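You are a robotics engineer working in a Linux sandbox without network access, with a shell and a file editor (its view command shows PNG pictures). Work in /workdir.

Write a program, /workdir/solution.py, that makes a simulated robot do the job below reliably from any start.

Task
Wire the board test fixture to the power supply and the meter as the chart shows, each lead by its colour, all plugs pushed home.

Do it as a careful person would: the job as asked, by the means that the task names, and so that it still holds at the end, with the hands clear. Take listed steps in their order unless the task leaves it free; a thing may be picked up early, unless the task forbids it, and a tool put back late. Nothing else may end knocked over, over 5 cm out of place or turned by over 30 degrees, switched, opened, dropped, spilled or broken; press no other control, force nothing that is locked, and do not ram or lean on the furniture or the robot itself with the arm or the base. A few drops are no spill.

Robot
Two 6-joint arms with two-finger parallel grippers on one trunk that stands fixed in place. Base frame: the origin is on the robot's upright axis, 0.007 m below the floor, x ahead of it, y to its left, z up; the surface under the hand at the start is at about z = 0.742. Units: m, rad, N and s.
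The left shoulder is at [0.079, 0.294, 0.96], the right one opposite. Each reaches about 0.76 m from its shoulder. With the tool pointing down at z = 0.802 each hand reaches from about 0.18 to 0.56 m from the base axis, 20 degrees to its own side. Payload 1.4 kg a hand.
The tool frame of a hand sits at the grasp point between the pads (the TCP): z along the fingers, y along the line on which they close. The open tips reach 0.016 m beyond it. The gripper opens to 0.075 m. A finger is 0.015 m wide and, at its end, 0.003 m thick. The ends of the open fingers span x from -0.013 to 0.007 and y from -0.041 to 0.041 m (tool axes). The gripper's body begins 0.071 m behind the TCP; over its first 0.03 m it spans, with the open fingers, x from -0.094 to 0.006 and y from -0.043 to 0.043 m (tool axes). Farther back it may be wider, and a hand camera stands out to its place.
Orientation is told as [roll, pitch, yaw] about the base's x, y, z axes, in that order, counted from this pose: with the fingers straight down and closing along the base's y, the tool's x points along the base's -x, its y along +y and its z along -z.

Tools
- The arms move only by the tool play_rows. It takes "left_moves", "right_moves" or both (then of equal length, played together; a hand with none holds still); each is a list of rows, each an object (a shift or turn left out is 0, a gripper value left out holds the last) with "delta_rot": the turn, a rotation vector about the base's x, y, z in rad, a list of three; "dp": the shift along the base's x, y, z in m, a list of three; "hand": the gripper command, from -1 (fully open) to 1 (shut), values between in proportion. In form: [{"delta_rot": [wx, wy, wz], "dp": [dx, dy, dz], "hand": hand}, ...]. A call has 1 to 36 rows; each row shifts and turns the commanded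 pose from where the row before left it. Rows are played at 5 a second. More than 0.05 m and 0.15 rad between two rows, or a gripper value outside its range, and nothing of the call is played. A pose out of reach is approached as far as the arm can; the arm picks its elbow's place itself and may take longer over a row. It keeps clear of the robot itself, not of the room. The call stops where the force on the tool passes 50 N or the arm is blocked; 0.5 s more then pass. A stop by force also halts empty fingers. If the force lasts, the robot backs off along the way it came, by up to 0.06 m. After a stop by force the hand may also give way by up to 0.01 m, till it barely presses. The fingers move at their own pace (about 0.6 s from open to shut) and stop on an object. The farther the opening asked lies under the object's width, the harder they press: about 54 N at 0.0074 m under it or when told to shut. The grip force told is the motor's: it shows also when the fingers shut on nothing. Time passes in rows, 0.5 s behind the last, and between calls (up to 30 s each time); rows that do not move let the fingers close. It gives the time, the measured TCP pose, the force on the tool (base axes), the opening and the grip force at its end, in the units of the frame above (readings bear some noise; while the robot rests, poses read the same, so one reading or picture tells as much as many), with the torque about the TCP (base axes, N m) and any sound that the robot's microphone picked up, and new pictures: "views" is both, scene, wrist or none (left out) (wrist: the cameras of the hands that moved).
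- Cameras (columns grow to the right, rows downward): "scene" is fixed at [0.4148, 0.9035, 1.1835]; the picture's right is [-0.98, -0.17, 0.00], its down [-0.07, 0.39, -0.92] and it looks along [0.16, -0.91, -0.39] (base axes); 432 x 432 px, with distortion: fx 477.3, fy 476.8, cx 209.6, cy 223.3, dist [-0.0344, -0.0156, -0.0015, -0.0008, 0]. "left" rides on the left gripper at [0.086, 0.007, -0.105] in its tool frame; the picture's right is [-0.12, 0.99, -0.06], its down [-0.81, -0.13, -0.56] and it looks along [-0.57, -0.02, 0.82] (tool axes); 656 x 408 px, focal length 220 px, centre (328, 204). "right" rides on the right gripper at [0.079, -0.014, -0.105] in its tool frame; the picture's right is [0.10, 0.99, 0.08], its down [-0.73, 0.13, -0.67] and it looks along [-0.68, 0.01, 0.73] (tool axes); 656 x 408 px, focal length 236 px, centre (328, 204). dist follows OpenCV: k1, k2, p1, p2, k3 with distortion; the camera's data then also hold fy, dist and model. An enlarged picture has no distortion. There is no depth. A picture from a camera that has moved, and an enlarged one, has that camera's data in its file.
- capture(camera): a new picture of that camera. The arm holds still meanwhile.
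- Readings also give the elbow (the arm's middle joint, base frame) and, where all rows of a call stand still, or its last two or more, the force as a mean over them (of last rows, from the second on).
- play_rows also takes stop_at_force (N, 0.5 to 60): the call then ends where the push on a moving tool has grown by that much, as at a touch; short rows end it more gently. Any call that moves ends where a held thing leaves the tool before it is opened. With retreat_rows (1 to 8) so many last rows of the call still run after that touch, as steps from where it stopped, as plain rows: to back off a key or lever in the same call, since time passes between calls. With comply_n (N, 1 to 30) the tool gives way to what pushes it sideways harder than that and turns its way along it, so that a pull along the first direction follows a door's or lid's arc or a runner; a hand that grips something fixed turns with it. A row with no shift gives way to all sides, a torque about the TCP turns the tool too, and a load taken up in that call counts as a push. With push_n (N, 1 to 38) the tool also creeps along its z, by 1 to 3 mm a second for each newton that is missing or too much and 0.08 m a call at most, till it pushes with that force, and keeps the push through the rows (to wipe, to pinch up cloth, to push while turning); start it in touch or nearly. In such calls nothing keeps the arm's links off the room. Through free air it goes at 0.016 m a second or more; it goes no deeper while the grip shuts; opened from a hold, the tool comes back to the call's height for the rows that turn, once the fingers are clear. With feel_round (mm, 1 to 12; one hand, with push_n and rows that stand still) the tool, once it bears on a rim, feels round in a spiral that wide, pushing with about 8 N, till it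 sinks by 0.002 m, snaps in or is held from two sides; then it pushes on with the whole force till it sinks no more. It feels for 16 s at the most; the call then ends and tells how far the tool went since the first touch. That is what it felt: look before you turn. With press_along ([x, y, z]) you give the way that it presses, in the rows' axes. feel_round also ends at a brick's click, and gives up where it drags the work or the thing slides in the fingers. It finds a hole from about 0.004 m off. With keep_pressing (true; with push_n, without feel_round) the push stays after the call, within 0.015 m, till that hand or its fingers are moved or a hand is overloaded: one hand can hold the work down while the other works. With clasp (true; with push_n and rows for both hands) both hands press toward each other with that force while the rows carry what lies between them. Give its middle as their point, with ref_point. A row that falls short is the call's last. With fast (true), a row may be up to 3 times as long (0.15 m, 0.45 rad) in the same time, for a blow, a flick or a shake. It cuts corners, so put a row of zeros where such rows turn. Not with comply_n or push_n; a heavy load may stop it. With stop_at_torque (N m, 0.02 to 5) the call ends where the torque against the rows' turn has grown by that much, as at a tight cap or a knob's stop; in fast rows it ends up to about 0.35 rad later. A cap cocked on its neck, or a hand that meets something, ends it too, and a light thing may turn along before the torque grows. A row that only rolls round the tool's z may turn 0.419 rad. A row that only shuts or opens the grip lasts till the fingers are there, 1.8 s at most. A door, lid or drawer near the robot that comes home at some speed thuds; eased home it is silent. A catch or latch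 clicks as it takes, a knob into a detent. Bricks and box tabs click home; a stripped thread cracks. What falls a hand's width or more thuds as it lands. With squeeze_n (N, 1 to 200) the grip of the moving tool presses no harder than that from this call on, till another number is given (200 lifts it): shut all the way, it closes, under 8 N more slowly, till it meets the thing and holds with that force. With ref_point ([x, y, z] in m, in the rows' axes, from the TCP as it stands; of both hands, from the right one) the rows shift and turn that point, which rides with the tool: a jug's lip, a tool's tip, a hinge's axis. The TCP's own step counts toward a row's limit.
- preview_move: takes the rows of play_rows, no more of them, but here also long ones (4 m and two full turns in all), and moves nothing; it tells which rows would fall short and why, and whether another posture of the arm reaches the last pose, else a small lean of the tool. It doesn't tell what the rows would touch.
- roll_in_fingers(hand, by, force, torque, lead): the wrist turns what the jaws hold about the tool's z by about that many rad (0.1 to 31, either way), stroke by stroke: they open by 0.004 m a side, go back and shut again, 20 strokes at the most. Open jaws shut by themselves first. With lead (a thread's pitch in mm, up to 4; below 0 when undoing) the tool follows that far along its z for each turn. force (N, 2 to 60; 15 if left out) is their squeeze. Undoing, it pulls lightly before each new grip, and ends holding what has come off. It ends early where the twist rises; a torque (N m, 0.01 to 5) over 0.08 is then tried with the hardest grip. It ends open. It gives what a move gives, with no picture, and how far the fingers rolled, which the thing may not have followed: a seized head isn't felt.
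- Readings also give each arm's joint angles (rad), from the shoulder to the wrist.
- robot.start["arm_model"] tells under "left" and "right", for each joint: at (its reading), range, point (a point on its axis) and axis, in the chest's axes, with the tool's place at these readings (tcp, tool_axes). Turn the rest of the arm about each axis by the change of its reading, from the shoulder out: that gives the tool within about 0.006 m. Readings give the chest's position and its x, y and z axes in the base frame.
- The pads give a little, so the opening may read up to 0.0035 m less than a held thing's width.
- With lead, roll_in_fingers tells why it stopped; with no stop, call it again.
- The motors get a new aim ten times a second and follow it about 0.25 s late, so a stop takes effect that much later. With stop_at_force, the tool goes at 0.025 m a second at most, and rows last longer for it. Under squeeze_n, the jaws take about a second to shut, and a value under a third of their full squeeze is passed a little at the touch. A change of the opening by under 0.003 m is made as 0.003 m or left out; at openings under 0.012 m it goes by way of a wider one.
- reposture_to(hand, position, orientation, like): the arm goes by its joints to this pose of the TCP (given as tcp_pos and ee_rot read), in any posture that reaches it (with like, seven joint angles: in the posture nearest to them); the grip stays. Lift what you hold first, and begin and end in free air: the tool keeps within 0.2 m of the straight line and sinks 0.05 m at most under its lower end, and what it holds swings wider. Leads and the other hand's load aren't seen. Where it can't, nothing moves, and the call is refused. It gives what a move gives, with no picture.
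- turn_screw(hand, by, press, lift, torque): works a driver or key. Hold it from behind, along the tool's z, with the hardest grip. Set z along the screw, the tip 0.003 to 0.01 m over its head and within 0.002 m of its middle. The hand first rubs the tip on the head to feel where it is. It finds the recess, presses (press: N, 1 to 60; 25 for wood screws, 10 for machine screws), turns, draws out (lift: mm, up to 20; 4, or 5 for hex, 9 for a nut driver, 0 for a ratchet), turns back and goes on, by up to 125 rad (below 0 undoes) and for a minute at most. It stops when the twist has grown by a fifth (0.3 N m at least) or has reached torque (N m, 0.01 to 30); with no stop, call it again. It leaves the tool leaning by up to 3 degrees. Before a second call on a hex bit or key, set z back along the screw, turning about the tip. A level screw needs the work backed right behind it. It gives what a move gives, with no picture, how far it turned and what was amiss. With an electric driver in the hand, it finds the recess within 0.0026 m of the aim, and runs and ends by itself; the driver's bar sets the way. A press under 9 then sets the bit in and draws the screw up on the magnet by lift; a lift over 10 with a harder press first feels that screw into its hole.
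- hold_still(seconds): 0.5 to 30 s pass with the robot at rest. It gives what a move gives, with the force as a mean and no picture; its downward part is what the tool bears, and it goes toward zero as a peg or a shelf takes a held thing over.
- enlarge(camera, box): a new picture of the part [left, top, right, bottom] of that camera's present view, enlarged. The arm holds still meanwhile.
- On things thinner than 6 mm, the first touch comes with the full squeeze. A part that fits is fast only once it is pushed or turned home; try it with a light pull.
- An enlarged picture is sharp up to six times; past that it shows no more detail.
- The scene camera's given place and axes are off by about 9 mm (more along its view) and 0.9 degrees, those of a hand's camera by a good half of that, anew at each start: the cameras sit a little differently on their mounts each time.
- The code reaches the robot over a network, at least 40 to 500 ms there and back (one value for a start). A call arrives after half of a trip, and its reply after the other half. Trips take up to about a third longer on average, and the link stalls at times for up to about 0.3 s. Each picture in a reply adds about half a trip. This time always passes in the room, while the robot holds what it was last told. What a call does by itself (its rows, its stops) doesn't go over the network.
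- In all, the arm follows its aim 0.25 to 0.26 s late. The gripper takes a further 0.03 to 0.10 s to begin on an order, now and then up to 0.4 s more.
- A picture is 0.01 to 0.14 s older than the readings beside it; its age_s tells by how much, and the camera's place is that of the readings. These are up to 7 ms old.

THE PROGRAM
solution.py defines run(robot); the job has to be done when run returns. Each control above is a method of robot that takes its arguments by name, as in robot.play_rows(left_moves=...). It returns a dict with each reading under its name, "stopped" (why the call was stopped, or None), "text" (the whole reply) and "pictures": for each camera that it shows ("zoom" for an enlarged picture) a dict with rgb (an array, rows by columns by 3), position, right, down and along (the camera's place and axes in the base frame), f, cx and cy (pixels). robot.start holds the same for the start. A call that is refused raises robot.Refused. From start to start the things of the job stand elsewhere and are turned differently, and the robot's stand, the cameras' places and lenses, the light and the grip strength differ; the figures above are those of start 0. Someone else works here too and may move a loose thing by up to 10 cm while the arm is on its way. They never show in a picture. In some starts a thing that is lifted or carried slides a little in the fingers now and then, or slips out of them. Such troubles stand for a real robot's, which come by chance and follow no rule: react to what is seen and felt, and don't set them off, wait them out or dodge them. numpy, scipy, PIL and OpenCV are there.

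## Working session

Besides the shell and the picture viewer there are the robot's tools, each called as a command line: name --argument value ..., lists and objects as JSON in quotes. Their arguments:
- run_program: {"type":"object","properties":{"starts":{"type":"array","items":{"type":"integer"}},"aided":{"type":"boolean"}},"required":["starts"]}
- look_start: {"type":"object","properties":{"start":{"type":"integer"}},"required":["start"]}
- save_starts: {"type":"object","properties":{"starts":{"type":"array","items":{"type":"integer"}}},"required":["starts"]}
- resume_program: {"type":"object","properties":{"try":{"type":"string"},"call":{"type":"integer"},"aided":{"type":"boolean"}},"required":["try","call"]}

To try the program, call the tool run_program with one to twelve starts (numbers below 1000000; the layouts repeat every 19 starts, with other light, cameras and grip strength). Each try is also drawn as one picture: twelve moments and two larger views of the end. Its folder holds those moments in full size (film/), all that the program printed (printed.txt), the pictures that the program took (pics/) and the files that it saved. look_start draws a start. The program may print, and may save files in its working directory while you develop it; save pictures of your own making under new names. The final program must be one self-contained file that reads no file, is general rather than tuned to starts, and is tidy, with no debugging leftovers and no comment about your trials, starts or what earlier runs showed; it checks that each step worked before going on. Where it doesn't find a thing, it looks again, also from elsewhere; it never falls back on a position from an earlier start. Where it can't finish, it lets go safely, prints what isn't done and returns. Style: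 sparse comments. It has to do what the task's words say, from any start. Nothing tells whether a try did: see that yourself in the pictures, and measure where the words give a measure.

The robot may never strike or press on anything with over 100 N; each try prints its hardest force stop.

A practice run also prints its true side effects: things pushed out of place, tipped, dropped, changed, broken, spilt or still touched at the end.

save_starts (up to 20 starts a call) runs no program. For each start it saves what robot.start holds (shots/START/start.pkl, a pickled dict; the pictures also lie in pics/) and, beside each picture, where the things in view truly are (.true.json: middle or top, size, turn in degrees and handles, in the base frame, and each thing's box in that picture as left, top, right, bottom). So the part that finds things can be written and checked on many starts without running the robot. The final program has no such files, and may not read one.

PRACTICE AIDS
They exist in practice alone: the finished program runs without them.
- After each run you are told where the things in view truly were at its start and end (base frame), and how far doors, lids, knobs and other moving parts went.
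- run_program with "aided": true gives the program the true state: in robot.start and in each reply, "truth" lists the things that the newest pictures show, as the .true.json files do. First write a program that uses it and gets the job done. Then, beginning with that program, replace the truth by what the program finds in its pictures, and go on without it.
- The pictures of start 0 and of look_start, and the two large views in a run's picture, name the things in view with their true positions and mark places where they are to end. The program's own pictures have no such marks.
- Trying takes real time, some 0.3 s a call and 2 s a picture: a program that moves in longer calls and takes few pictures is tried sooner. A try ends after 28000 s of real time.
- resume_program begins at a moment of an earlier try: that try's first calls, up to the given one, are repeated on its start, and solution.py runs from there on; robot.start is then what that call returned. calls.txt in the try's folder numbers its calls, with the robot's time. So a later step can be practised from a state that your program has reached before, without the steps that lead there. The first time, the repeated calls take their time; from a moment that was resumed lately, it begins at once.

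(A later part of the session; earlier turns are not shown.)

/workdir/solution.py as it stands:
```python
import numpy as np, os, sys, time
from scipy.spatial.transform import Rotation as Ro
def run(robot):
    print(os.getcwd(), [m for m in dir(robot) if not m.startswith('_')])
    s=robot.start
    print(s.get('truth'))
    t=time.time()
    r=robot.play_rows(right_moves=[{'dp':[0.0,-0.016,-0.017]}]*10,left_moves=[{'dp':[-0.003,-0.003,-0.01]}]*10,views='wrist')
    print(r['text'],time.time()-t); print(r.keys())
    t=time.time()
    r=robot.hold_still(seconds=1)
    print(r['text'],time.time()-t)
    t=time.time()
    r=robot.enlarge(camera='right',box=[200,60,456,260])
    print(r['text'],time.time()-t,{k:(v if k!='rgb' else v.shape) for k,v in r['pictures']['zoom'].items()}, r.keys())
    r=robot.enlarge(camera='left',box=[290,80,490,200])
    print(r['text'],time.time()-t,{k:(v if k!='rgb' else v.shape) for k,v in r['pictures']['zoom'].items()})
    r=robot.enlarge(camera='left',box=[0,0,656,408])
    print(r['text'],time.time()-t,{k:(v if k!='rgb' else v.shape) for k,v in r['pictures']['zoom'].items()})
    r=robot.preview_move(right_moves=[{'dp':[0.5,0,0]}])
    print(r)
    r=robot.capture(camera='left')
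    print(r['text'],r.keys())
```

```bash
cd /workdir; ls -R runs/003_start10; cut -c1-900 runs/003_start10/printed.txt; cat runs/003_start10/calls.txt | cut -c1-200
```

```text
runs/003_start10:
calls.txt
film
film.png
pics
printed.txt
solution.py

runs/003_start10/film:
00_0s.png
01_0s.png
02_0s.png
03_0s.png
04_0s.png
05_0s.png
06_5s.png
07_5s.png
08_5s.png
09_5s.png
10_5s.png
11_5s.png

runs/003_start10/pics:
000_left.json
000_left.png
000_right.json
000_right.png
000_scene.json
000_scene.png
001_left.json
001_left.png
001_right.json
001_right.png
003_zoom.json
003_zoom.png
004_zoom.json
004_zoom.png
005_zoom.json
005_zoom.png
007_left.json
007_left.png
/workdir/runs/003_start10 ['Refused', 'start']
[{'name': 'red test lead', 'centre': [0.335, 0.491, 0.726], 'corners': [[0.421, 0.52, 0.724], [0.231, 0.508, 0.731], [0.235, 0.424, 0.731], [0.428, 0.489, 0.729]], 'top_z': 0.731}, {'name': 'red plug', 'centre': [0.215, 0.41, 0.731], 'size': [0.011, 0.011, 0.051], 'yaw': 125.0, 'tilt': 90, 'foot_top_z': [0.725, 0.736]}, {'name': 'black test lead', 'centre': [0.442, 0.354, 0.728], 'corners': [[0.516, 0.4, 0.727], [0.307, 0.369, 0.731], [0.377, 0.309, 0.731], [0.494, 0.314, 0.727]], 'top_z': 0.731}, {'name': 'black plug', 'centre': [0.354, 0.314, 0.731], 'size': [0.011, 0.011, 0.051], 'yaw': 79.0, 'tilt': 90, 'foot_top_z': [0.725, 0.736]}, {'name': 'black plug', 'centre': [0.284, 0.366, 0.731], 'size': [0.011, 0.011, 0.051], 'yaw': 97.0, 'tilt': 90, 'foot_top_z': [0.725, 0.736]}, {'name': 'white test lead', 'centre': [0.431, -0.331, 0.728], 'corners': [[0.334, -0.276, 0.729], [0.324, -0.31
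t: 2.6
left_tcp_pos: [0.3237, 0.1501, 0.8562]
left_ee_rot: [-0.016, -0.009, -0.005]
left_wrist_force: [0.5, 0.1, 1.1]
left_wrist_torque: [-0.02, 0.03, -0.02]
left_gripper_width: 0.0749
left_grip_force: 0.1
left_joint angles: [0.449, 0.356, 0.0, 1.909, 0.86, 1.56, 0.443]
left_elbow: [0.161, 0.2512, 1.2069]
right_tcp_pos: [0.3175, -0.2667, 0.7855]
right_ee_rot: [0.004, -0.005, 0.002]
right_wrist_force: [-0.1, 0.4, 0.4]
right_wrist_torque: [-0.04, 0.0, -0.06]
right_gripper_width: 0.0749
right_grip_force: 0.0
right_joint angles: [0.108, 0.4, 0.0, 2.19, 0.546, 1.569, 0.108]
right_elbow: [0.182, -0.2868, 1.2031]
left joints allow a turn about the tool's z of: [2.618, -1.571]
right joints allow a turn about the tool's z of: [2.094, -2.269]
chest position: [0.0001, -0.0001, 0.9601]
chest axes: [[1.0, 0.0, 0.0], [0.0, 1.0, 0.0], [0.0, 0.0, 1.0]]
head pan, tilt: [0.155, 1.117] 2.132676124572754
dict_keys(['stopped', 'text', 't', 'left_tcp_pos', 'left_ee_rot', 'left_wrist_force', 'left_wrist_torque', 'left_gripper_width', 'left_grip_force', 'left_joint angles', 'left_elbow', 'right_tcp_pos', 'right_ee_rot', 'right_wrist_force', 'right_wrist_torque', 'right_gripper_width', 'right_grip_force', 'right_joint angles', 'right_elbow', "left joints allow a turn about the tool's z of", "right joints allow a turn about the tool's z of", 'chest position', 'chest axes', 'head pan, tilt', 'truth', 'pictures'])
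t: 4.2
left_tcp_pos: [0.3237, 0.1501, 0.8562]
left_ee_rot: [-0.016, -0.009, -0.005]
left_wrist_force: [0.4, -0.1, 1.3]
left_mean force: [0.05, 0.3, 1.05]
left_wrist_torque: [0.03, 0.02, 0.0]
left_gripper_width: 0.0749
left_grip_force: 0.0
left_joint angles: [0.449, 0.356, 0.0, 1.909, 0.862, 1.56, 0.443]
left_elbow: [0.161, 0.2512, 1.2069]
right_tcp_pos: [0.3174, -0.2667, 0.7855]
right_ee_rot: [0.002, -0.005, 0.0]
right_wrist_force: [0.7, 0.1, 0.7]
right_mean force: [0.16, 0.55, 0.96]
right_wrist_torque: [0.01, 0.03, -0.05]
right_gripper_width: 0.0749
right_grip_force: 0.1
right_joint angles: [0.108, 0.4, 0.0, 2.192, 0.546, 1.569, 0.108]
right_elbow: [0.182, -0.2868, 1.2031]
chest position: [0.0001, -0.0001, 0.9601]
chest axes: [[1.0, 0.0, 0.0], [0.0, 1.0, 0.0], [0.0, 0.0, 1.0]]
head pan, tilt: [0.155, 1.117] 0.7962508201599121
2.04 times; it has an f, cx and cy of its own 0.42202305793762207 {'position': array([ 0.2397, -0.2697,  0.8877]), 'right': array([-0.1158,  0.9932,  0.0031]), 'down': array([0.8121, 0.0929, 0.5762]), 'along': array([ 0.572 ,  0.0693, -0.8174]), 'f': 447.4, 'cx': 328.0, 'cy': 293.8, 'age_s': 0.051, 'rgb': (408, 656, 3)} dict_keys(['stopped', 'text', '2.04 times; it has an f, cx and cy of its own', 'truth', 'pictures'])
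3.28 times; it has an f, cx and cy of its own 0.8234837055206299 {'position': array([0.2355, 0.1649, 0.9617]), 'right': array([ 0.1151,  0.993 , -0.0257]), 'down': array([ 0.7269, -0.0665,  0.6836]), 'along': array([ 0.6771, -0.0973, -0.7295]), 'f': 754.7, 'cx': 124.6, 'cy': 413.9, 'age_s': 0.021, 'rgb': (408, 656, 3)}
1.00 times; it has an f, cx and cy of its own 1.164680004119873 {'position': array([0.2355, 0.1649, 0.9617]), 'right': array([ 0.1151,  0.993 , -0.0257]), 'down': array([ 0.7269, -0.0665,  0.6836]), 'along': array([ 0.6771, -0.0973, -0.7295]), 'f': 230.1, 'cx': 328.0, 'cy': 204.0, 'age_s': 0.041, 'rgb': (408, 656, 3)}
{'stopped': None, 'text': "right hand would fall short: row 1 (row 1: the arm can't take that pose from this posture; short by 0.265 m and 0.0 rad; no clear posture reaches the last pose from here)", 'right hand would fall short': "row 1 (row 1: the arm can't take that pose from this posture; short by 0.265 m and 0.0 rad; no clear posture reaches the last pose from here)", 'truth': [{'name': 'red test lead', 'centre': [0.335, 0.491, 0.726], 'corners': [[0.421, 0.52, 0.724], [0.231, 0.508, 0.731], [0.235, 0.424, 0.731], [0.428, 0.489, 0.729]], 'top_z': 0.731}, {'name': 'red plug', 'centre': [0.215, 0.41, 0.731], 'size': [0.011, 0.011, 0.051], 'yaw': 125.0, 'tilt': 90, 'foot_top_z': [0.725, 0.736]}, {'name': 'black test lead', 'centre': [0.442, 0.354, 0.728], 'corners': [[0.516, 0.4, 0.727], [0.307, 0.369, 0.731], [0.377, 0.309, 0.731], [0.494, 0.314, 0.727]], 'top_z': 0.731}, {'name': 'bl
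taken dict_keys(['stopped', 'text', 'taken', 'truth', 'pictures'])
1 2.6 s play_rows
2 4.2 s hold_still
3 4.3 s enlarge
4 4.4 s enlarge
5 4.5 s enlarge
6 4.6 s preview_move
7 4.7 s capture
```

```bash
cd /workdir; cat > mon.py <<'E'
#!/usr/bin/env python3
import sys,cv2,numpy as np,os
# mon.py out cols scale flip files...
out,cols,sc,flip=sys.argv[1],int(sys.argv[2]),float(sys.argv[3]),int(sys.argv[4])
ims=[]
for f in sys.argv[5:]:
    im=cv2.imread(f)
    if im is None: continue
    if flip and im.shape[1]!=im.shape[0]: im=im[::-1,::-1].copy()
    im=cv2.resize(im,None,fx=sc,fy=sc,interpolation=cv2.INTER_AREA if sc<1 else cv2.INTER_CUBIC)
    cv2.putText(im,os.path.basename(f)[:-4],(4,14),0,0.5,(0,255,255),1)
    ims.append(im)
H=max(i.shape[0] for i in ims);W=max(i.shape[1] for i in ims)
ims=[cv2.copyMakeBorder(i,0,H-i.shape[0],0,W-i.shape[1],0) for i in ims]
while len(ims)%cols: ims.append(ims[0]*0)
cv2.imwrite('/workdir/v/'+out+'.png',np.vstack([np.hstack(ims[i:i+cols]) for i in range(0,len(ims),cols)]))
E
chmod +x mon.py; cd runs/003_start10/pics; ../../../mon.py a 2 1 1 001_right.png 003_zoom.png 004_zoom.png 005_zoom.png
```

```text
(no output)
```

View /workdir/v/a.png

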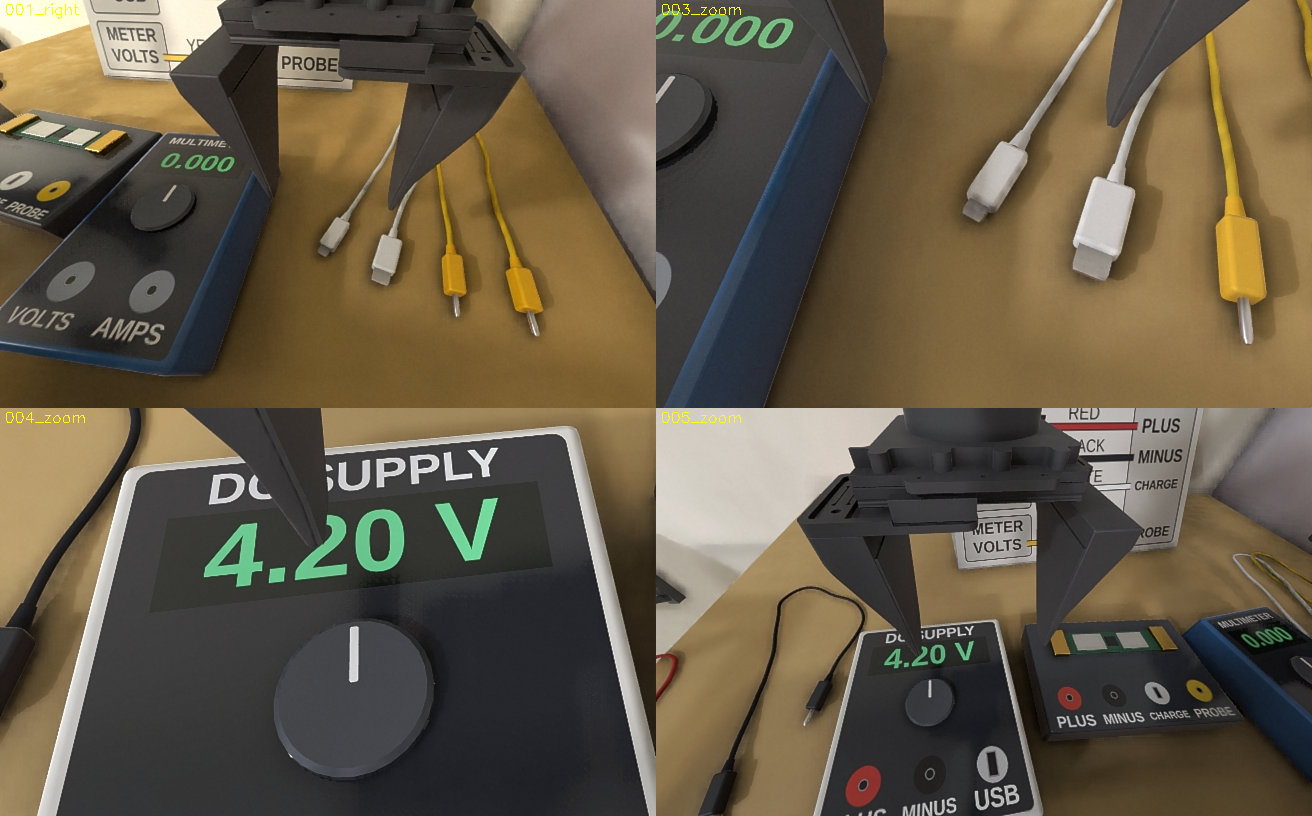

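View /workdir/runs/003_start10/film.png

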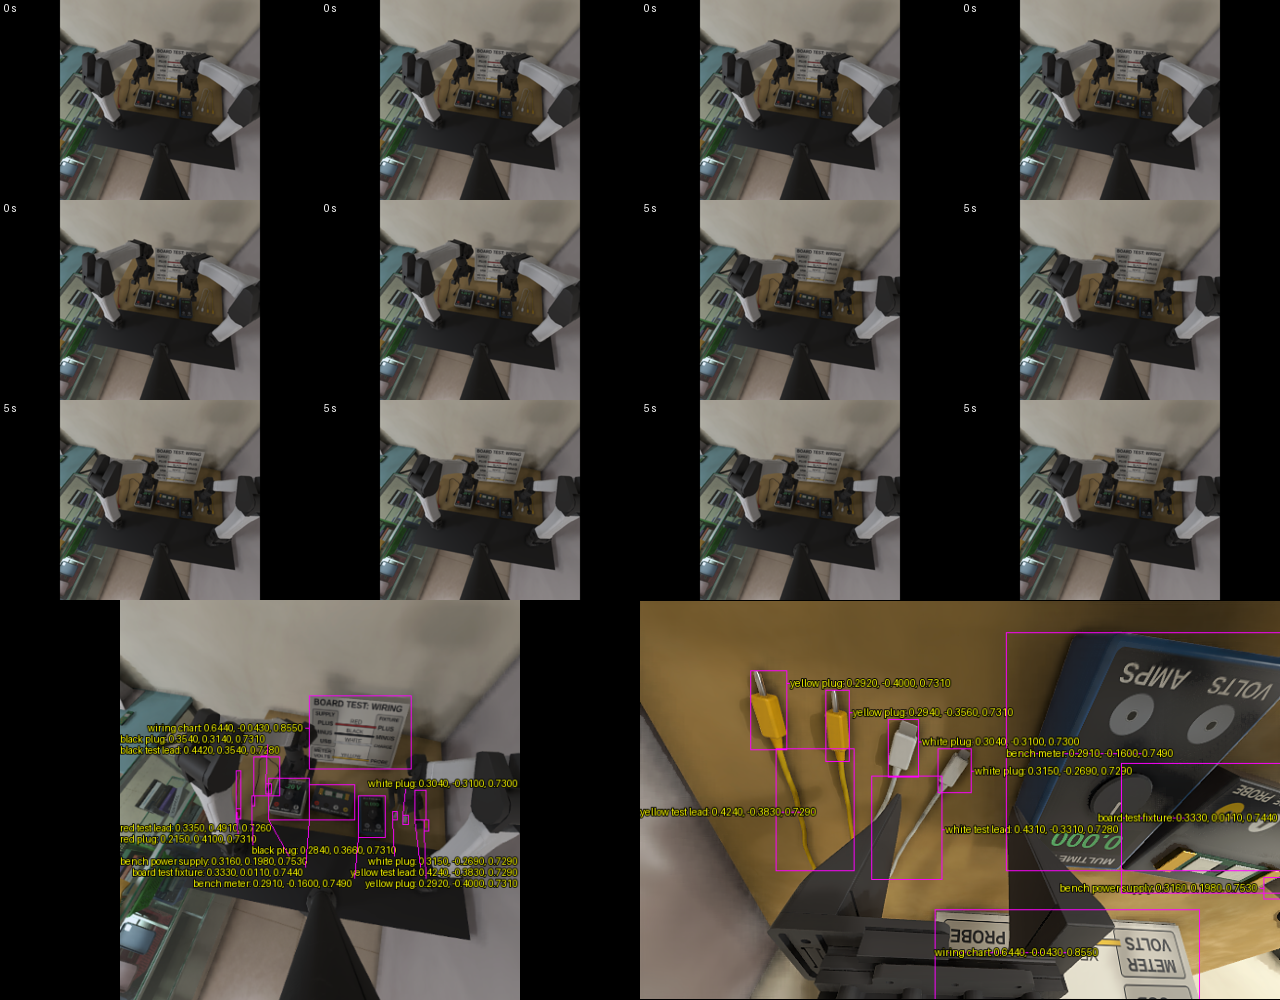

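```bash
mkdir -p /workdir/dev && cd /workdir/dev && cat > base.py <<'E'
import numpy as np, cv2, pickle, time
from scipy.spatial.transform import Rotation as Ro
np.set_printoptions(precision=4,suppress=True,linewidth=200)
DOWN=np.diag([-1.,1,-1])
def rx(a): return Ro.from_rotvec([a,0,0]).as_matrix()
def ry(a): return Ro.from_rotvec([0,a,0]).as_matrix()
def rz(a): return Ro.from_rotvec([0,0,a]).as_matrix()
def rot(v): return Ro.from_rotvec(v).as_matrix()
def rvec(R): return Ro.from_matrix(R).as_rotvec()
def unit(v): return np.asarray(v,float)/np.linalg.norm(v)
rad=np.radians
LIM=np.array([[-2.583,3.019],[-1.536,2.059],[0.035,3.054],[-1.536,1.536],[0.035,3.107],[-2.059,2.059]])
WT=np.array([0.044,0,0.1663])
def fk(side,q):
    sg=1 if side=='right' else -1
    a,b,c=q[1],q[1]+q[2]-0.2403,q[1]+q[2]+q[3]
    r=0.02+0.264*np.sin(a)+0.25227*np.sin(b)+0.074*np.sin(c)
    z=0.96+0.264*np.cos(a)+0.25227*np.cos(b)+0.074*np.cos(c)
    R=rz(sg*q[0])@ry(c)@rx(sg*(q[4]-np.pi/2))@rz(sg*q[5])
    return np.array([0.06+r*np.cos(q[0]),-0.3*sg+sg*r*np.sin(q[0]),z])+R@WT,R
def ik(side,p,R):
    sg=1 if side=='right' else -1
    w=p-R@WT-[0.06,-0.3*sg,0.96]
    psi=np.arctan2(w[1],w[0]); M=rz(-psi)@R
    c=np.arctan2(M[0,2],M[2,2])%(2*np.pi); e=-np.arcsin(np.clip(M[1,2],-1,1)); f=np.arctan2(M[1,0],M[1,1])
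    r=np.hypot(w[0],w[1])-0.02-0.074*np.sin(c); z=w[2]-0.074*np.cos(c)
    k=(r*r+z*z-0.264**2-0.25227**2)/(2*0.264*0.25227)
    if abs(k)>0.995: return None
    el=np.arccos(k); a=np.arctan2(r,z)-np.arctan2(0.25227*np.sin(el),0.264+0.25227*k)
    q=np.array([sg*psi,a,el+0.2403,c-a-el-0.2403,np.pi/2+sg*e,sg*f])
    return q
def ok(side,p,R):
    q=ik(side,p,R)
    return q is not None and (q>LIM[:,0]+0.03).all() and (q<LIM[:,1]-0.03).all()
def jac(side,q):
    p,R=fk(side,q); J=np.zeros((6,6))
    for i in range(6):
        d=np.zeros(6); d[i]=1e-5; p2,R2=fk(side,q+d); J[:3,i]=(p2-p)/1e-5; J[3:,i]=rvec(R2@R.T)/1e-5
    return J
class Bot:
    def __init__(s,robot):
        s.r=robot; s.last=robot.start; s.log=[]; s.n=0
        s.cmd={h:s.pose(h) for h in('left','right')}
    def pose(s,h): return np.array(s.last[h+'_tcp_pos']),Ro.from_euler('xyz',s.last[h+'_ee_rot']).as_matrix()@DOWN
    def q(s,h): return np.delete(s.last[h+'_joint angles'],2)
    def call(s,name,**k):
        r=getattr(s.r,name)(**k); s.n+=1
        if 'left_tcp_pos' in r: s.last=r
        if r.get('truth') is not None: s.truth=r['truth']
        if r['stopped']: print('  STOPPED',s.n,r['stopped'])
        return r
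    def move(s,h,p,R=None,hand=None,v=0.03,w=0.12,rest=0,n=None,**k):
        p0,R0=s.cmd[h]; R=R0 if R is None else R; p=np.array(p,float)
        dp=p-p0; dr=rvec(R@R0.T); n=n or int(max(1,np.ceil(np.linalg.norm(dp)/v),np.ceil(np.linalg.norm(dr)/w)))
        row={'dp':(dp/n).tolist(),'delta_rot':(dr/n).tolist()}
        if hand is not None: row['hand']=hand
        rows=[row]*n+[{'dp':[0,0,0]}]*rest
        for i in range(0,len(rows),36): r=s.call('play_rows',**{h+'_moves':rows[i:i+36]},**k)
        s.cmd[h]=(p,R)
        if r['stopped']: s.cmd[h]=s.pose(h)
        return r
    def show(s,h,tag=''):
        p,R=s.pose(h); c,C=s.cmd[h]; qc=ik(h,c,C)
        print(s.n,tag,'p',p,'e',((p-c)*1000).round(1),'dq',None if qc is None else ((ik(h,p,R)-qc)*1000).round(0),'F',s.last[h+'_wrist_force'],'w',s.last[h+'_gripper_width'])
    def pic(s,h,box=None,tag=''):
        r=s.call('capture',camera=h) if box is None else s.call('enlarge',camera=h,box=[int(b) for b in box])
        p=dict(r['pictures'][h if box is None else 'zoom']); p['n']=s.n; p['hand']=h; p['tag']=tag; p['truth']=r.get('truth')
        if h!='scene': p['tool']=s.pose(h); p['q']=s.q(h); p['width']=s.last[h+'_gripper_width']
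        s.log.append(p); return p
    def zoom(s,h,P,z,tag=''):
        c=s.r.start['pictures'][h]
        if h=='scene': x=np.array([c['right'],c['down'],c['along']])@(P-c['position'])
        else:
            p0=np.array(s.r.start[h+'_tcp_pos']);R0=Ro.from_euler('xyz',s.r.start[h+'_ee_rot']).as_matrix()@DOWN
            p,R=s.pose(h); x=np.array([c['right'],c['down'],c['along']])@(p0+R0@R.T@(P-p)-c['position'])
        H,W=c['rgb'].shape[:2]; w,hh=W/z/2,H/z/2
        u=np.clip(c['cx']+c['f']*x[0]/x[2],w,W-w); v=np.clip(c['cy']+c['f']*x[1]/x[2],hh,H-hh)
        return s.pic(h,[u-w,v-hh,u+w,v+hh],tag)
    def save(s): pickle.dump(s.log,open('log.pkl','wb'))
def thing(T,name,i=0): return [t for t in T if name in t['name']][i]
E
cat > e1.py <<'E'
def run(robot):
    b=Bot(robot); T=robot.start['truth']
    for h in('left','right'): print(ik(h,*b.pose(h)),b.q(h),fk(h,b.q(h))[0],b.pose(h)[0])
    h='right'
    b.move('left',[0.25,0.4,0.98])
    b.move(h,[0.35,-0.1,0.87],DOWN); b.show(h)
    for ax in range(3):
        for d in [1]*8+[-1]*8:
            p=b.cmd[h][0].copy(); p[ax]+=d*0.002; b.move(h,p); b.show(h,f'ax{ax} {d}')
    for name in('meter','fixture','supply'):
        t=thing(T,name); c=np.array(t['centre']); c[2]=t['foot_top_z'][1]
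        for dx in (-0.035,0.03):
            p=c+[dx+0.04,0,0.04]; R=ry(rad(18))@DOWN
            print(name,ok(h,p,R))
            b.move(h,p+[0,0,0.03],R); b.move(h,p,R,rest=2); b.pic(h,tag=name); b.zoom(h,c+[dx,0,0],2.2,name)
            if dx<0:
                for dy in(-0.035,0.035): b.zoom(h,c+[-0.02 if name=='fixture' else -0.045,dy,0],4,name)
            b.move(h,p+[0,0,0.03],R)
    rng=np.random.default_rng(0); t=thing(T,'fixture'); c=np.array(t['centre'])
    k=0
    while k<24:
        R=rz(rad(rng.uniform(-30,90)))@ry(rad(rng.uniform(-55,15)))@rx(rad(rng.uniform(-15,15)))@DOWN
        p=c+[rng.uniform(-.08,.05),rng.uniform(-.15,.1),rng.uniform(.11,.2)]
        if not ok(h,p,R) or (p-R@WT)[0]<0.22: continue
        k+=1; b.move(h,p,R,rest=2); b.show(h); b.pic(h,tag='rand')
    b.save()
E
cat base.py e1.py > ../solution.py
```

```text
(no output)
```

run_program --starts '[12]' --aided true

```text
start 12: the program ran to its end; ended at 129 s after 134 calls; force stops 0; side effects: none; picture: runs/004_start12/film.png
truly, at the start (base frame, m): red test lead middle [0.369, 0.31, 0.728]; red plug middle [0.213, 0.272, 0.73], turned 85.0 degrees; red plug middle [0.273, 0.374, 0.73], turned 80.0 degrees; black test lead middle [0.624, 0.352, 0.728]; black plug middle [0.501, 0.275, 0.73], turned 99.0 degrees; black plug middle [0.494, 0.367, 0.73], turned 112.0 degrees; white test lead middle [0.494, -0.277, 0.727]; white plug middle [0.395, -0.374, 0.729], turned 127.0 degrees; white plug middle [0.364, -0.292, 0.729], turned 107.0 degrees; yellow test lead middle [0.616, -0.459, 0.728]; yellow plug middle [0.473, -0.454, 0.73], turned 91.0 degrees; yellow plug middle [0.513, -0.404, 0.73], turned 100.0 degrees; bench power supply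 middle [0.418, 0.197, 0.753], turned -89.0 degrees; bench meter middle [0.386, -0.163, 0.749], turned -87.0 degrees; board test fixture middle [0.4, -0.001, 0.744], turned -89.0 degrees; wiring chart middle [0.688, -0.026, 0.848], turned -105.0 degrees
truly, at the end (base frame, m): red test lead middle [0.369, 0.31, 0.728]; red plug middle [0.213, 0.272, 0.73], turned 85.0 degrees; red plug middle [0.273, 0.374, 0.73], turned 80.0 degrees; black test lead middle [0.624, 0.352, 0.728]; black plug middle [0.501, 0.275, 0.73], turned 99.0 degrees; black plug middle [0.494, 0.367, 0.73], turned 112.0 degrees; white test lead middle [0.494, -0.277, 0.727]; white plug middle [0.395, -0.374, 0.729], turned 127.0 degrees; white plug middle [0.364, -0.292, 0.729], turned 107.0 degrees; yellow test lead middle [0.616, -0.459, 0.728]; yellow plug middle [0.473, -0.454, 0.73], turned 91.0 degrees; yellow plug middle [0.513, -0.404, 0.73], turned 100.0 degrees; bench meter middle [0.386, -0.163, 0.749], turned -87.0 degrees; bench power supply middle [0.418, 0.197, 0.753], turned -89.0 degrees; board test fixture middle [0.4, -0.001, 0.744], turned -89.0 degrees
 -84.9 -216.   -25.4] dq [-481. -551.  748. -120. -222. -369.] F [2.8, -0.4, -0.1] w 0.075
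97  p [ 0.2796 -0.2242  0.8564] e [ -86.9 -216.1  -26.6] dq [-408. -579. 1094. -368.   59. -380.] F [-3.2, -0.3, -0.4] w 0.075
99  p [ 0.3496 -0.3104  0.8845] e [ -86.1 -216.2  -25.6] dq [-620. -363.  481.   70. -260. -516.] F [0.9, 0.2, -0.9] w 0.075
101  p [ 0.2643 -0.1498  0.833 ] e [ -86.8 -217.9  -26.3] dq [-393. -612. 1077. -380.  -79. -343.] F [-0.9, -1.4, 0.9] w 0.075
103  p [ 0.3377 -0.3089  0.8315] e [ -85.8 -215.6  -27.2] dq [-726. -425.  567. -116. -501. -479.] F [0.9, 0.5, -0.5] w 0.075
105  p [ 0.3067 -0.2928  0.8832] e [ -88.7 -216.5  -31.3] dq [-665. -665.  681.  -89. -432. -473.] F [1.0, -2.6, -1.8] w 0.075
107  p [ 0.2964 -0.2361  0.8986] e [ -88.3 -217.4  -26.1] dq [-457. -537.  810.  -50.   19. -432.] F [-2.1, -1.5, -1.5] w 0.075
109  p [ 0.3544 -0.3375  0.8947] e [ -86.8 -215.2  -24.9] dq [-520. -389.  707. -201.  -11. -481.] F [-1.8, 1.3, -0.6] w 0.075
111  p [ 0.3437 -0.2509  0.854 ] e [ -83.2 -219.9  -20.9] dq [-482. -464.  923. -282.   32. -454.] F [0.0, -0.5, 0.7] w 0.075
113  p [ 0.2383 -0.1875  0.8302] e [ -85.4 -216.3  -25.2] dq [-456. -612.  965. -327. -105. -399.] F [1.8, -0.2, -0.6] w 0.075
115  p [ 0.2436 -0.1599  0.8336] e [ -85.  -219.2  -26.4] dq [-344. -588.  938. -175.  -51. -302.] F [-0.7, -0.3, -1.3] w 0.075
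117  p [ 0.3028 -0.3016  0.8482] e [ -90.3 -215.3  -27.6] dq [-695. -302.  442.  117. -266. -635.] F [-1.0, 0.3, -0.7] w 0.075
119  p [ 0.2763 -0.2228  0.8803] e [ -81.2 -218.3  -23.6] dq [-612. -601.  559.  283. -302. -493.] F [1.1, -0.5, -1.3] w 0.075
121  p [ 0.2879 -0.1644  0.8842] e [ -85.8 -217.9  -26.2] dq [-293. -731. 1087. -297.  -75. -223.] F [-1.0, -2.0, 0.3] w 0.075
123  p [ 0.3096 -0.1562  0.8416] e [ -87.6 -217.3  -25.5] dq [-345. -571.  920. -152.  -55. -317.] F [-0.6, 0.3, 0.0] w 0.075
125  p [ 0.317  -0.2973  0.8902] e [ -87.8 -214.8  -27. ] dq [-515. -719. 1020. -574. -126. -528.] F [-1.1, 0.3, -1.4] w 0.075
127  p [ 0.2398 -0.2721  0.8665] e [ -87.9 -216.3  -26.2] dq [-740. -165.  295.  608.   83. -969.] F [-1.6, 1.0, -0.8] w 0.075
129  p [ 0.3577 -0.2896  0.8449] e [ -91.6 -217.6  -25.5] dq [-499. -421.  694. -108.  -71. -451.] F [-2.1, -0.4, 0.0] w 0.075
131  p [ 0.3217 -0.1918  0.8427] e [ -85.4 -219.5  -26.3] dq [-466. -538.  721.    0. -233. -367.] F [1.6, -0.3, 0.1] w 0.075
133  p [ 0.3072 -0.3169  0.8754] e [ -88.  -214.4  -25.9] dq [-501. -471.  879. -338.   71. -447.] F [-3.0, 0.2, -1.1] w 0.075
```

```bash
cd /workdir; head -62 runs/004_start12/printed.txt | cut -c1-170; sed -n 50,86p runs/004_start12/calls.txt | tr '\n' ';'
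```

```text
[0.3133 0.2812 1.6174 1.2334 1.5571 0.3114] [0.314 0.281 1.616 1.234 1.557 0.312] [0.3454 0.1907 0.9515] [0.3453 0.191  0.9511]
[0.7157 0.1833 1.5359 1.4179 1.5627 0.7127] [0.716 0.183 1.536 1.419 1.562 0.712] [ 0.2565 -0.089   1.0026] [ 0.2569 -0.0889  1.0025]
2  p [ 0.3452 -0.0996  0.8717] e [-4.8  0.4  1.7] dq [  5. -10.  10.   7.  -4.   9.] F [-3.6, -1.5, 0.4] w 0.075
3 ax0 1 p [ 0.3472 -0.1     0.8713] e [-4.8  0.   1.3] dq [  3. -11.  14.   4.  -6.   7.] F [-1.8, -1.1, -0.6] w 0.075
4 ax0 1 p [ 0.3509 -0.0983  0.871 ] e [-3.1  1.7  1. ] dq [ 5. -8.  9. -1. -6.  8.] F [-0.4, -0.8, 0.2] w 0.075
5 ax0 1 p [ 0.3531 -0.0981  0.8709] e [-2.9  1.9  0.9] dq [ 6. -8. 10. -3. -5.  9.] F [-3.7, -2.7, -1.2] w 0.075
6 ax0 1 p [ 0.3557 -0.0984  0.871 ] e [-2.3  1.6  1. ] dq [ 4. -9. 10. -4. -6.  7.] F [-2.5, -0.7, -0.4] w 0.075
7 ax0 1 p [ 0.3581 -0.0981  0.8716] e [-1.9  1.9  1.6] dq [ 4. -9.  8. -4. -5.  7.] F [-2.0, -1.6, 0.7] w 0.075
8 ax0 1 p [ 0.3598 -0.0979  0.8715] e [-2.2  2.1  1.5] dq [  5. -10.   9.  -4.  -5.   8.] F [-2.7, -1.0, -0.9] w 0.075
9 ax0 1 p [ 0.3623 -0.0978  0.8718] e [-1.7  2.2  1.8] dq [ 4. -9.  6. -2. -5.  8.] F [-4.1, -1.1, -1.4] w 0.075
10 ax0 1 p [ 0.364  -0.0975  0.8713] e [-2.   2.5  1.3] dq [ 5. -8.  8. -4. -5.  8.] F [-2.4, -1.4, -0.6] w 0.075
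11 ax0 -1 p [ 0.364  -0.0974  0.8714] e [0.  2.6 1.4] dq [ 3. -2. -3. -0. -5.  6.] F [-1.6, -1.0, 0.6] w 0.075
12 ax0 -1 p [ 0.364  -0.0973  0.8713] e [2.  2.7 1.3] dq [  1.   2. -10.  -1.  -6.   4.] F [2.0, -0.2, 0.9] w 0.075
13 ax0 -1 p [ 0.3609 -0.098   0.8696] e [ 0.9  2.  -0.4] dq [  1.  10. -13.   6.  -5.   3.] F [1.9, 0.6, -0.3] w 0.075
14 ax0 -1 p [ 0.358  -0.0995  0.8677] e [ 0.   0.5 -2.3] dq [ -1.  14. -11.   8.  -4.   1.] F [2.5, 1.4, -0.3] w 0.075
15 ax0 -1 p [ 0.3557 -0.0999  0.8668] e [-0.3  0.1 -3.2] dq [ -2.  19. -13.  11.  -7.  -2.] F [2.8, 1.9, 0.1] w 0.075
16 ax0 -1 p [ 0.3535 -0.1008  0.8665] e [-0.5 -0.8 -3.5] dq [-4. 17. -9.  9. -7. -4.] F [2.9, 1.8, -0.2] w 0.075
17 ax0 -1 p [ 0.3523 -0.1013  0.8671] e [ 0.3 -1.3 -2.9] dq [ -6.  18. -13.  12.  -7.  -6.] F [2.6, 0.6, 1.3] w 0.075
18 ax0 -1 p [ 0.35   -0.1009  0.8667] e [ 0.  -0.9 -3.3] dq [ -5.  19. -11.  10.  -7.  -7.] F [3.4, 1.9, -0.2] w 0.075
19 ax1 1 p [ 0.3491 -0.0999  0.8664] e [-0.9 -1.9 -3.6] dq [-5. 16. -7. 10. -5. -7.] F [-0.3, -1.1, -0.5] w 0.075
20 ax1 1 p [ 0.3483 -0.0982  0.8666] e [-1.7 -2.2 -3.4] dq [-4. 13. -2.  9. -5. -6.] F [1.1, 0.8, 0.3] w 0.075
21 ax1 1 p [ 0.3474 -0.097   0.8666] e [-2.6 -3.  -3.4] dq [-5.  9.  5.  6. -5. -7.] F [-1.5, -0.4, -0.5] w 0.075
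22 ax1 1 p [ 0.3467 -0.0952  0.8665] e [-3.3 -3.2 -3.5] dq [-4.  4. 12.  1. -5. -6.] F [-1.3, -0.7, -0.2] w 0.075
23 ax1 1 p [ 0.3485 -0.0923  0.8685] e [-1.5 -2.3 -1.5] dq [-5.  2.  6.  2. -6. -7.] F [-1.4, -0.7, -1.0] w 0.075
24 ax1 1 p [ 0.3488 -0.0899  0.8693] e [-1.2 -1.9 -0.7] dq [-5. -2.  7. -0. -5. -7.] F [-2.8, -2.1, 0.0] w 0.075
25 ax1 1 p [ 0.3499 -0.0879  0.871 ] e [-0.1 -1.9  1. ] dq [-6. -7.  6. -2. -5. -8.] F [-2.5, -2.2, -0.7] w 0.075
26 ax1 1 p [ 0.3507 -0.0854  0.8714] e [ 0.7 -1.4  1.4] dq [-7. -8.  7. -5. -7. -8.] F [-2.4, -2.4, -0.5] w 0.075
27 ax1 -1 p [ 0.3509 -0.0855  0.8716] e [0.9 0.5 1.6] dq [-3. -4. -1. -2. -7. -4.] F [-0.8, -0.2, -0.2] w 0.075
28 ax1 -1 p [ 0.3513 -0.0862  0.8718] e [1.3 1.8 1.8] dq [-0. -1. -6. -0. -6. -0.] F [-0.4, -0.4, -0.1] w 0.075
29 ax1 -1 p [ 0.3518 -0.0867  0.8719] e [1.8 3.3 1.9] dq [  2.   2. -12.   2.  -5.   4.] F [0.9, 0.4, 1.9] w 0.075
30 ax1 -1 p [ 0.3499 -0.0886  0.87  ] e [-0.1  3.4  0. ] dq [  5.   7. -10.   4.  -6.   7.] F [1.0, 0.7, 0.1] w 0.075
31 ax1 -1 p [ 0.3502 -0.091   0.8693] e [ 0.2  3.  -0.7] dq [  4.  10. -11.   4.  -5.   8.] F [1.9, 2.0, 0.4] w 0.075
32 ax1 -1 p [ 0.3488 -0.0925  0.8683] e [-1.2  3.5 -1.7] dq [  6.  14. -13.   9.  -6.   9.] F [2.3, 0.9, 0.4] w 0.075
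33 ax1 -1 p [ 0.3481 -0.096   0.8666] e [-1.9  2.  -3.4] dq [ 4. 16. -8.  8. -5.  8.] F [2.8, 2.6, 0.4] w 0.075
34 ax1 -1 p [ 0.3482 -0.0969  0.8664] e [-1.8  3.1 -3.6] dq [  6.  21. -14.  10.  -6.  10.] F [1.5, 1.7, -0.2] w 0.075
35 ax2 1 p [ 0.3482 -0.0974  0.8675] e [-1.8  2.6 -4.5] dq [  5.  21. -10.   7.  -6.   9.] F [1.5, 2.0, -1.2] w 0.075
36 ax2 1 p [ 0.3482 -0.0974  0.8677] e [-1.8  2.6 -6.3] dq [ 6. 21. -4. -2. -5. 10.] F [2.1, 1.3, -0.8] w 0.075
37 ax2 1 p [ 0.3476 -0.0976  0.8696] e [-2.4  2.4 -6.4] dq [ 6. 19.  0. -4. -5. 10.] F [1.7, 0.9, -1.5] w 0.075
38 ax2 1 p [ 0.3468 -0.0981  0.8707] e [-3.2  1.9 -7.3] dq [ 6. 18.  6. -7. -6.  9.] F [0.0, 0.2, -1.3] w 0.075
39 ax2 1 p [ 0.3462 -0.0992  0.8723] e [-3.8  0.8 -7.7] dq [ 4. 18.  8. -5. -5.  8.] F [-2.7, -1.4, -1.1] w 0.075
40 ax2 1 p [ 0.3459 -0.0993  0.8738] e [-4.1  0.7 -8.2] dq [ 4. 19.  9. -5. -6.  8.] F [-1.0, -0.9, -1.2] w 0.075
41 ax2 1 p [ 0.3458 -0.0992  0.8757] e [-4.2  0.8 -8.3] dq [ 4. 19. 10. -5. -6.  8.] F [-0.2, 0.3, -1.7] w 0.075
42 ax2 1 p [ 0.3457 -0.0996  0.8781] e [-4.3  0.4 -7.9] dq [ 4. 17. 11. -5. -6.  8.] F [-1.2, 0.0, -1.2] w 0.075
43 ax2 -1 p [ 0.346  -0.0994  0.8778] e [-4.   0.6 -6.2] dq [ 4. 15.  7. -0. -5.  8.] F [0.3, 0.3, -0.4] w 0.075
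44 ax2 -1 p [ 0.3466 -0.0989  0.8775] e [-3.4  1.1 -4.5] dq [ 4. 14.  1.  4. -6.  7.] F [0.4, 0.2, -0.4] w 0.075
45 ax2 -1 p [ 0.3472 -0.0986  0.8773] e [-2.8  1.4 -2.7] dq [ 4. 12. -4.  8. -6.  7.] F [1.4, -0.2, 0.1] w 0.075
46 ax2 -1 p [ 0.3478 -0.0981  0.8772] e [-2.2  1.9 -0.8] dq [ 4. 10. -9. 12. -6.  7.] F [-0.3, 0.5, -0.1] w 0.075
47 ax2 -1 p [ 0.3489 -0.0976  0.8761] e [-1.1  2.4  0.1] dq [ 4.  6. -8.  8. -6.  8.] F [1.1, 1.6, 0.5] w 0.075
48 ax2 -1 p [ 0.3495 -0.0972  0.8753] e [-0.5  2.8  1.3] dq [  4.   5. -12.  10.  -5.   7.] F [0.5, 1.0, 0.6] w 0.075
49 ax2 -1 p [ 0.3493 -0.0971  0.8737] e [-0.7  2.9  1.7] dq [  5.   4. -12.  11.  -5.   8.] F [0.7, 1.1, 0.3] w 0.075
50 ax2 -1 p [ 0.3506 -0.0964  0.8729] e [0.6 3.6 2.9] dq [  4.   2. -15.   9.  -6.   8.] F [1.0, 1.1, 0.6] w 0.075
meter True
meter False
fixture False
fixture False
supply False
supply False
87  p [ 0.2349 -0.1635  0.9129] e [ -87.2 -215.8  -23.2] dq [-243. -863.  832.   35. -161. -128.] F [1.1, 1.3, 1.5] w 0.075
89  p [ 0.2541 -0.1513  0.8767] e [ -88.7 -216.1  -26. ] dq [-497. -584.  610.  369. -262. -499.] F [-1.4, 0.9, -0.5] w 0.075
91  p [ 0.2473 -0.1997  0.8854] e [ -88.9 -216.4  -26.8] dq [-297. -836. 1105. -375. -108. -254.] F [-0.2, -2.0, -0.4] w 0.075
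93  p [ 0.3594 -0.1953  0.8865] e [ -88.1 -215.7  -26. ] dq [-427. -503.  811.  -67. -127. -406.] F [-2.2, -0.1, -1.1] w 0.075
95  p [ 0.3289 -0.2357  0.8565] e [ -84.9 -216.   -25.4] dq [-481. -551.  748. -120. -222. -369.] F [2.8, -0.4, -0.1] w 0.075
50 41.0 s play_rows;51 42.3 s play_rows;52 43.7 s play_rows;53 43.7 s capture;54 43.8 s enlarge;55 43.9 s enlarge;56 44.0 s enlarge;57 45.0 s play_rows;58 46.0 s play_rows;59 47.4 s play_rows;60 47.4 s capture;61 47.5 s enlarge;62 48.5 s play_rows;63 50.1 s play_rows;64 51.4 s play_rows;65 51.5 s capture;66 51.6 s enlarge;67 51.7 s enlarge;68 51.8 s enlarge;69 52.8 s play_rows;70 53.5 s play_rows;71 54.9 s play_rows;72 55.1 s capture;73 55.1 s enlarge;74 56.1 s play_rows;75 56.9 s play_rows;76 58.3 s play_rows;77 58.3 s capture;78 58.4 s enlarge;79 58.5 s enlarge;80 58.6 s enlarge;81 59.6 s play_rows;82 60.4 s play_rows;83 61.7 s play_rows;84 61.8 s capture;85 61.9 s enlarge;86 62.9 s play_rows;
```

```bash
cd /workdir/dev && cat > e1.py <<'E'
def run(robot):
    b=Bot(robot); T=robot.start['truth']
    park={'left':[0.25,0.42,0.98],'right':[0.25,-0.38,0.98]}
    rng=np.random.default_rng(0)
    b.move('left',park['left'])
    for h,names in(('right',('meter','fixture')),('left',('supply','fixture'))):
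        for name in names:
            t=thing(T,name); c=np.array(t['centre']); c[2]=t['foot_top_z'][1]
            for dx in (-0.035,0.02):
                for a in range(18,-30,-2):
                    p=c+[dx+0.03,0,0.04]; R=ry(rad(a))@DOWN
                    if ok(h,p,R) and ok(h,p+[0,0,.04],R): break
                else: continue
                b.move(h,p+[0,0,0.04],R); b.move(h,p,R,rest=2); b.pic(h,tag=name); b.zoom(h,c+[dx,0,0],2.2,name)
                if dx<0:
                    for dy in(-0.035,0.035): b.zoom(h,c+[-0.02 if name=='fixture' else -0.045,dy,0],4,name)
                b.move(h,p+[0,0,0.04],R)
        t=thing(T,'fixture'); c=np.array(t['centre'])
        k=0; sg=1 if h=='right' else -1
        while k<20:
            R=rz(sg*rad(rng.uniform(-30,90)))@ry(rad(rng.uniform(-55,15)))@rx(rad(rng.uniform(-15,15)))@DOWN
            p=c+[rng.uniform(-.08,.05),sg*rng.uniform(-.2,.1),rng.uniform(.11,.2)]
            if not ok(h,p,R) or (p-R@WT)[0]<0.22: continue
            k+=1; r=b.move(h,p,R,rest=2); b.pic(h,tag='rand')
            if np.linalg.norm(b.pose(h)[0]-p)>0.015: b.show(h); print(r['text']); b.cmd[h]=b.pose(h)
        b.move(h,park[h],DOWN)
    b.save()
E
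cat base.py e1.py > ../solution.py
```

```text
(no output)
```

run_program --starts '[5,13]' --aided true

```text
start 5: the program ran to its end; ended at 223 s after 131 calls; force stops 0; side effects: none; picture: runs/005_start5/film.png
truly, at the start (base frame, m): red test lead middle [0.537, 0.451, 0.73]; red plug middle [0.447, 0.414, 0.733], turned 45.0 degrees; red plug middle [0.392, 0.448, 0.733], turned 103.0 degrees; black test lead middle [0.524, 0.314, 0.73]; black plug middle [0.398, 0.292, 0.733], turned 76.0 degrees; black plug middle [0.392, 0.348, 0.733], turned 79.0 degrees; white test lead middle [0.352, -0.338, 0.73]; white plug middle [0.218, -0.291, 0.732], turned 51.0 degrees; white plug middle [0.31, -0.21, 0.732], turned 64.0 degrees; yellow test lead middle [0.59, -0.232, 0.73]; yellow plug middle [0.496, -0.32, 0.733], turned 132.0 degrees; yellow plug middle [0.456, -0.238, 0.733], turned 139.0 degrees; bench power supply middle [0.351, 0.189, 0.755], turned -95.0 degrees; bench meter middle [0.335, -0.142, 0.751], turned -94.0 degrees; board test fixture middle [0.321, 0.009, 0.746], turned -92.0 degrees; wiring chart middle [0.603, 0.047, 0.869], turned -98.0 degrees
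truly, at the end (base frame, m): red test lead middle [0.537, 0.451, 0.73]; red plug middle [0.447, 0.414, 0.733], turned 45.0 degrees; black test lead middle [0.524, 0.314, 0.73]; black plug middle [0.398, 0.292, 0.733], turned 76.0 degrees; black plug middle [0.392, 0.348, 0.733], turned 79.0 degrees; white test lead middle [0.352, -0.338, 0.73]; white plug middle [0.218, -0.291, 0.732], turned 51.0 degrees; white plug middle [0.31, -0.21, 0.732], turned 64.0 degrees; yellow test lead middle [0.59, -0.232, 0.73]; yellow plug middle [0.496, -0.32, 0.733], turned 132.0 degrees; yellow plug middle [0.456, -0.238, 0.733], turned 139.0 degrees; bench power supply middle [0.351, 0.189, 0.755], turned -95.0 degrees; bench meter middle [0.335, -0.142, 0.751], turned -94.0 degrees

start 13: the program ran to its end; ended at 169 s after 131 calls; force stops 0; side effects: none; picture: runs/005_start13/film.png
truly, at the start (base frame, m): red test lead middle [0.4, 0.384, 0.729]; red plug middle [0.342, 0.389, 0.731], turned 26.0 degrees; red plug middle [0.246, 0.443, 0.731], turned 72.0 degrees; black test lead middle [0.39, 0.296, 0.73]; black plug middle [0.276, 0.253, 0.731], turned 102.0 degrees; black plug middle [0.249, 0.314, 0.731], turned 77.0 degrees; white test lead middle [0.363, -0.358, 0.729]; white plug middle [0.242, -0.361, 0.73], turned 52.0 degrees; white plug middle [0.243, -0.311, 0.73], turned 83.0 degrees; yellow test lead middle [0.51, -0.353, 0.729]; yellow plug middle [0.394, -0.433, 0.731], turned 122.0 degrees; yellow plug middle [0.381, -0.344, 0.732], turned 112.0 degrees; bench power supply middle [0.34, 0.161, 0.753], turned -90.0 degrees; bench meter middle [0.379, -0.195, 0.749], turned -83.0 degrees; board test fixture middle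 [0.338, -0.025, 0.744], turned -86.0 degrees; wiring chart middle [0.565, -0.003, 0.863], turned -86.0 degrees
truly, at the end (base frame, m): red test lead middle [0.4, 0.384, 0.729]; red plug middle [0.246, 0.443, 0.731], turned 72.0 degrees; black test lead middle [0.39, 0.296, 0.73]; black plug middle [0.276, 0.253, 0.731], turned 102.0 degrees; black plug middle [0.249, 0.314, 0.731], turned 77.0 degrees; white test lead middle [0.363, -0.358, 0.729]; white plug middle [0.242, -0.361, 0.73], turned 52.0 degrees; white plug middle [0.243, -0.311, 0.73], turned 83.0 degrees; yellow test lead middle [0.51, -0.353, 0.729]; yellow plug middle [0.394, -0.433, 0.731], turned 122.0 degrees; yellow plug middle [0.381, -0.344, 0.732], turned 112.0 degrees; bench meter middle [0.379, -0.195, 0.749], turned -83.0 degrees; bench power supply middle [0.34, 0.161, 0.753], turned -90.0 degrees; board test fixture middle [0.338, -0.025, 0.744], turned -86.0 degrees
```

```bash
cd /workdir/dev; cat > t2.py <<'E'
from base import *
import sys
L=pickle.load(open(sys.argv[1]+'/log.pkl','rb'))
def rect(p,t,res,half):
    c=np.array(t['centre']); c[2]=t['foot_top_z'][1]; R=rz(rad(t['yaw']))
    w,h=int(2*half[0]/res),int(2*half[1]/res)
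    A=np.c_[R[:,0]*res,-R[:,1]*res,c-R[:,0]*half[0]+R[:,1]*half[1]-p['position']]
    K=np.array([[p['f'],0,p['cx']-.5],[0,p['f'],p['cy']-.5],[0,0,1]])
    H=K@np.array([p['right'],p['down'],p['along']])@A
    return cv2.warpPerspective(p['rgb'][:,:,::-1],H,(w,h),flags=cv2.WARP_INVERSE_MAP|cv2.INTER_CUBIC)
Z=[p for p in L if p['tag']!='rand']
print([(p['n'],p['tag'],round(p['f'])) for p in Z])
ims=[rect(p,thing(p['truth'],p['tag']),0.0004,(0.0984,0.095)) for p in Z if p['f']<300]
z=[p['rgb'][::-1,::-1,::-1] for p in Z if p['f']>800][:6]
cv2.imwrite('../v/a.png',np.vstack([np.hstack(ims[0::2]),np.hstack(z[:3]),np.hstack(z[3:])]))
E
python3 t2.py ../runs/005_start5
```

```text
[(4, 'meter', 268), (5, 'meter', 591), (6, 'meter', 1074), (7, 'meter', 1074), (11, 'meter', 268), (12, 'meter', 591), (16, 'fixture', 268), (17, 'fixture', 591), (18, 'fixture', 1074), (19, 'fixture', 1074), (23, 'fixture', 268), (24, 'fixture', 589), (69, 'supply', 267), (70, 'supply', 589), (71, 'supply', 1070), (72, 'supply', 1070), (76, 'supply', 267), (77, 'supply', 589), (81, 'fixture', 267), (82, 'fixture', 589), (83, 'fixture', 1070), (84, 'fixture', 1070), (88, 'fixture', 267), (89, 'fixture', 589)]
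```

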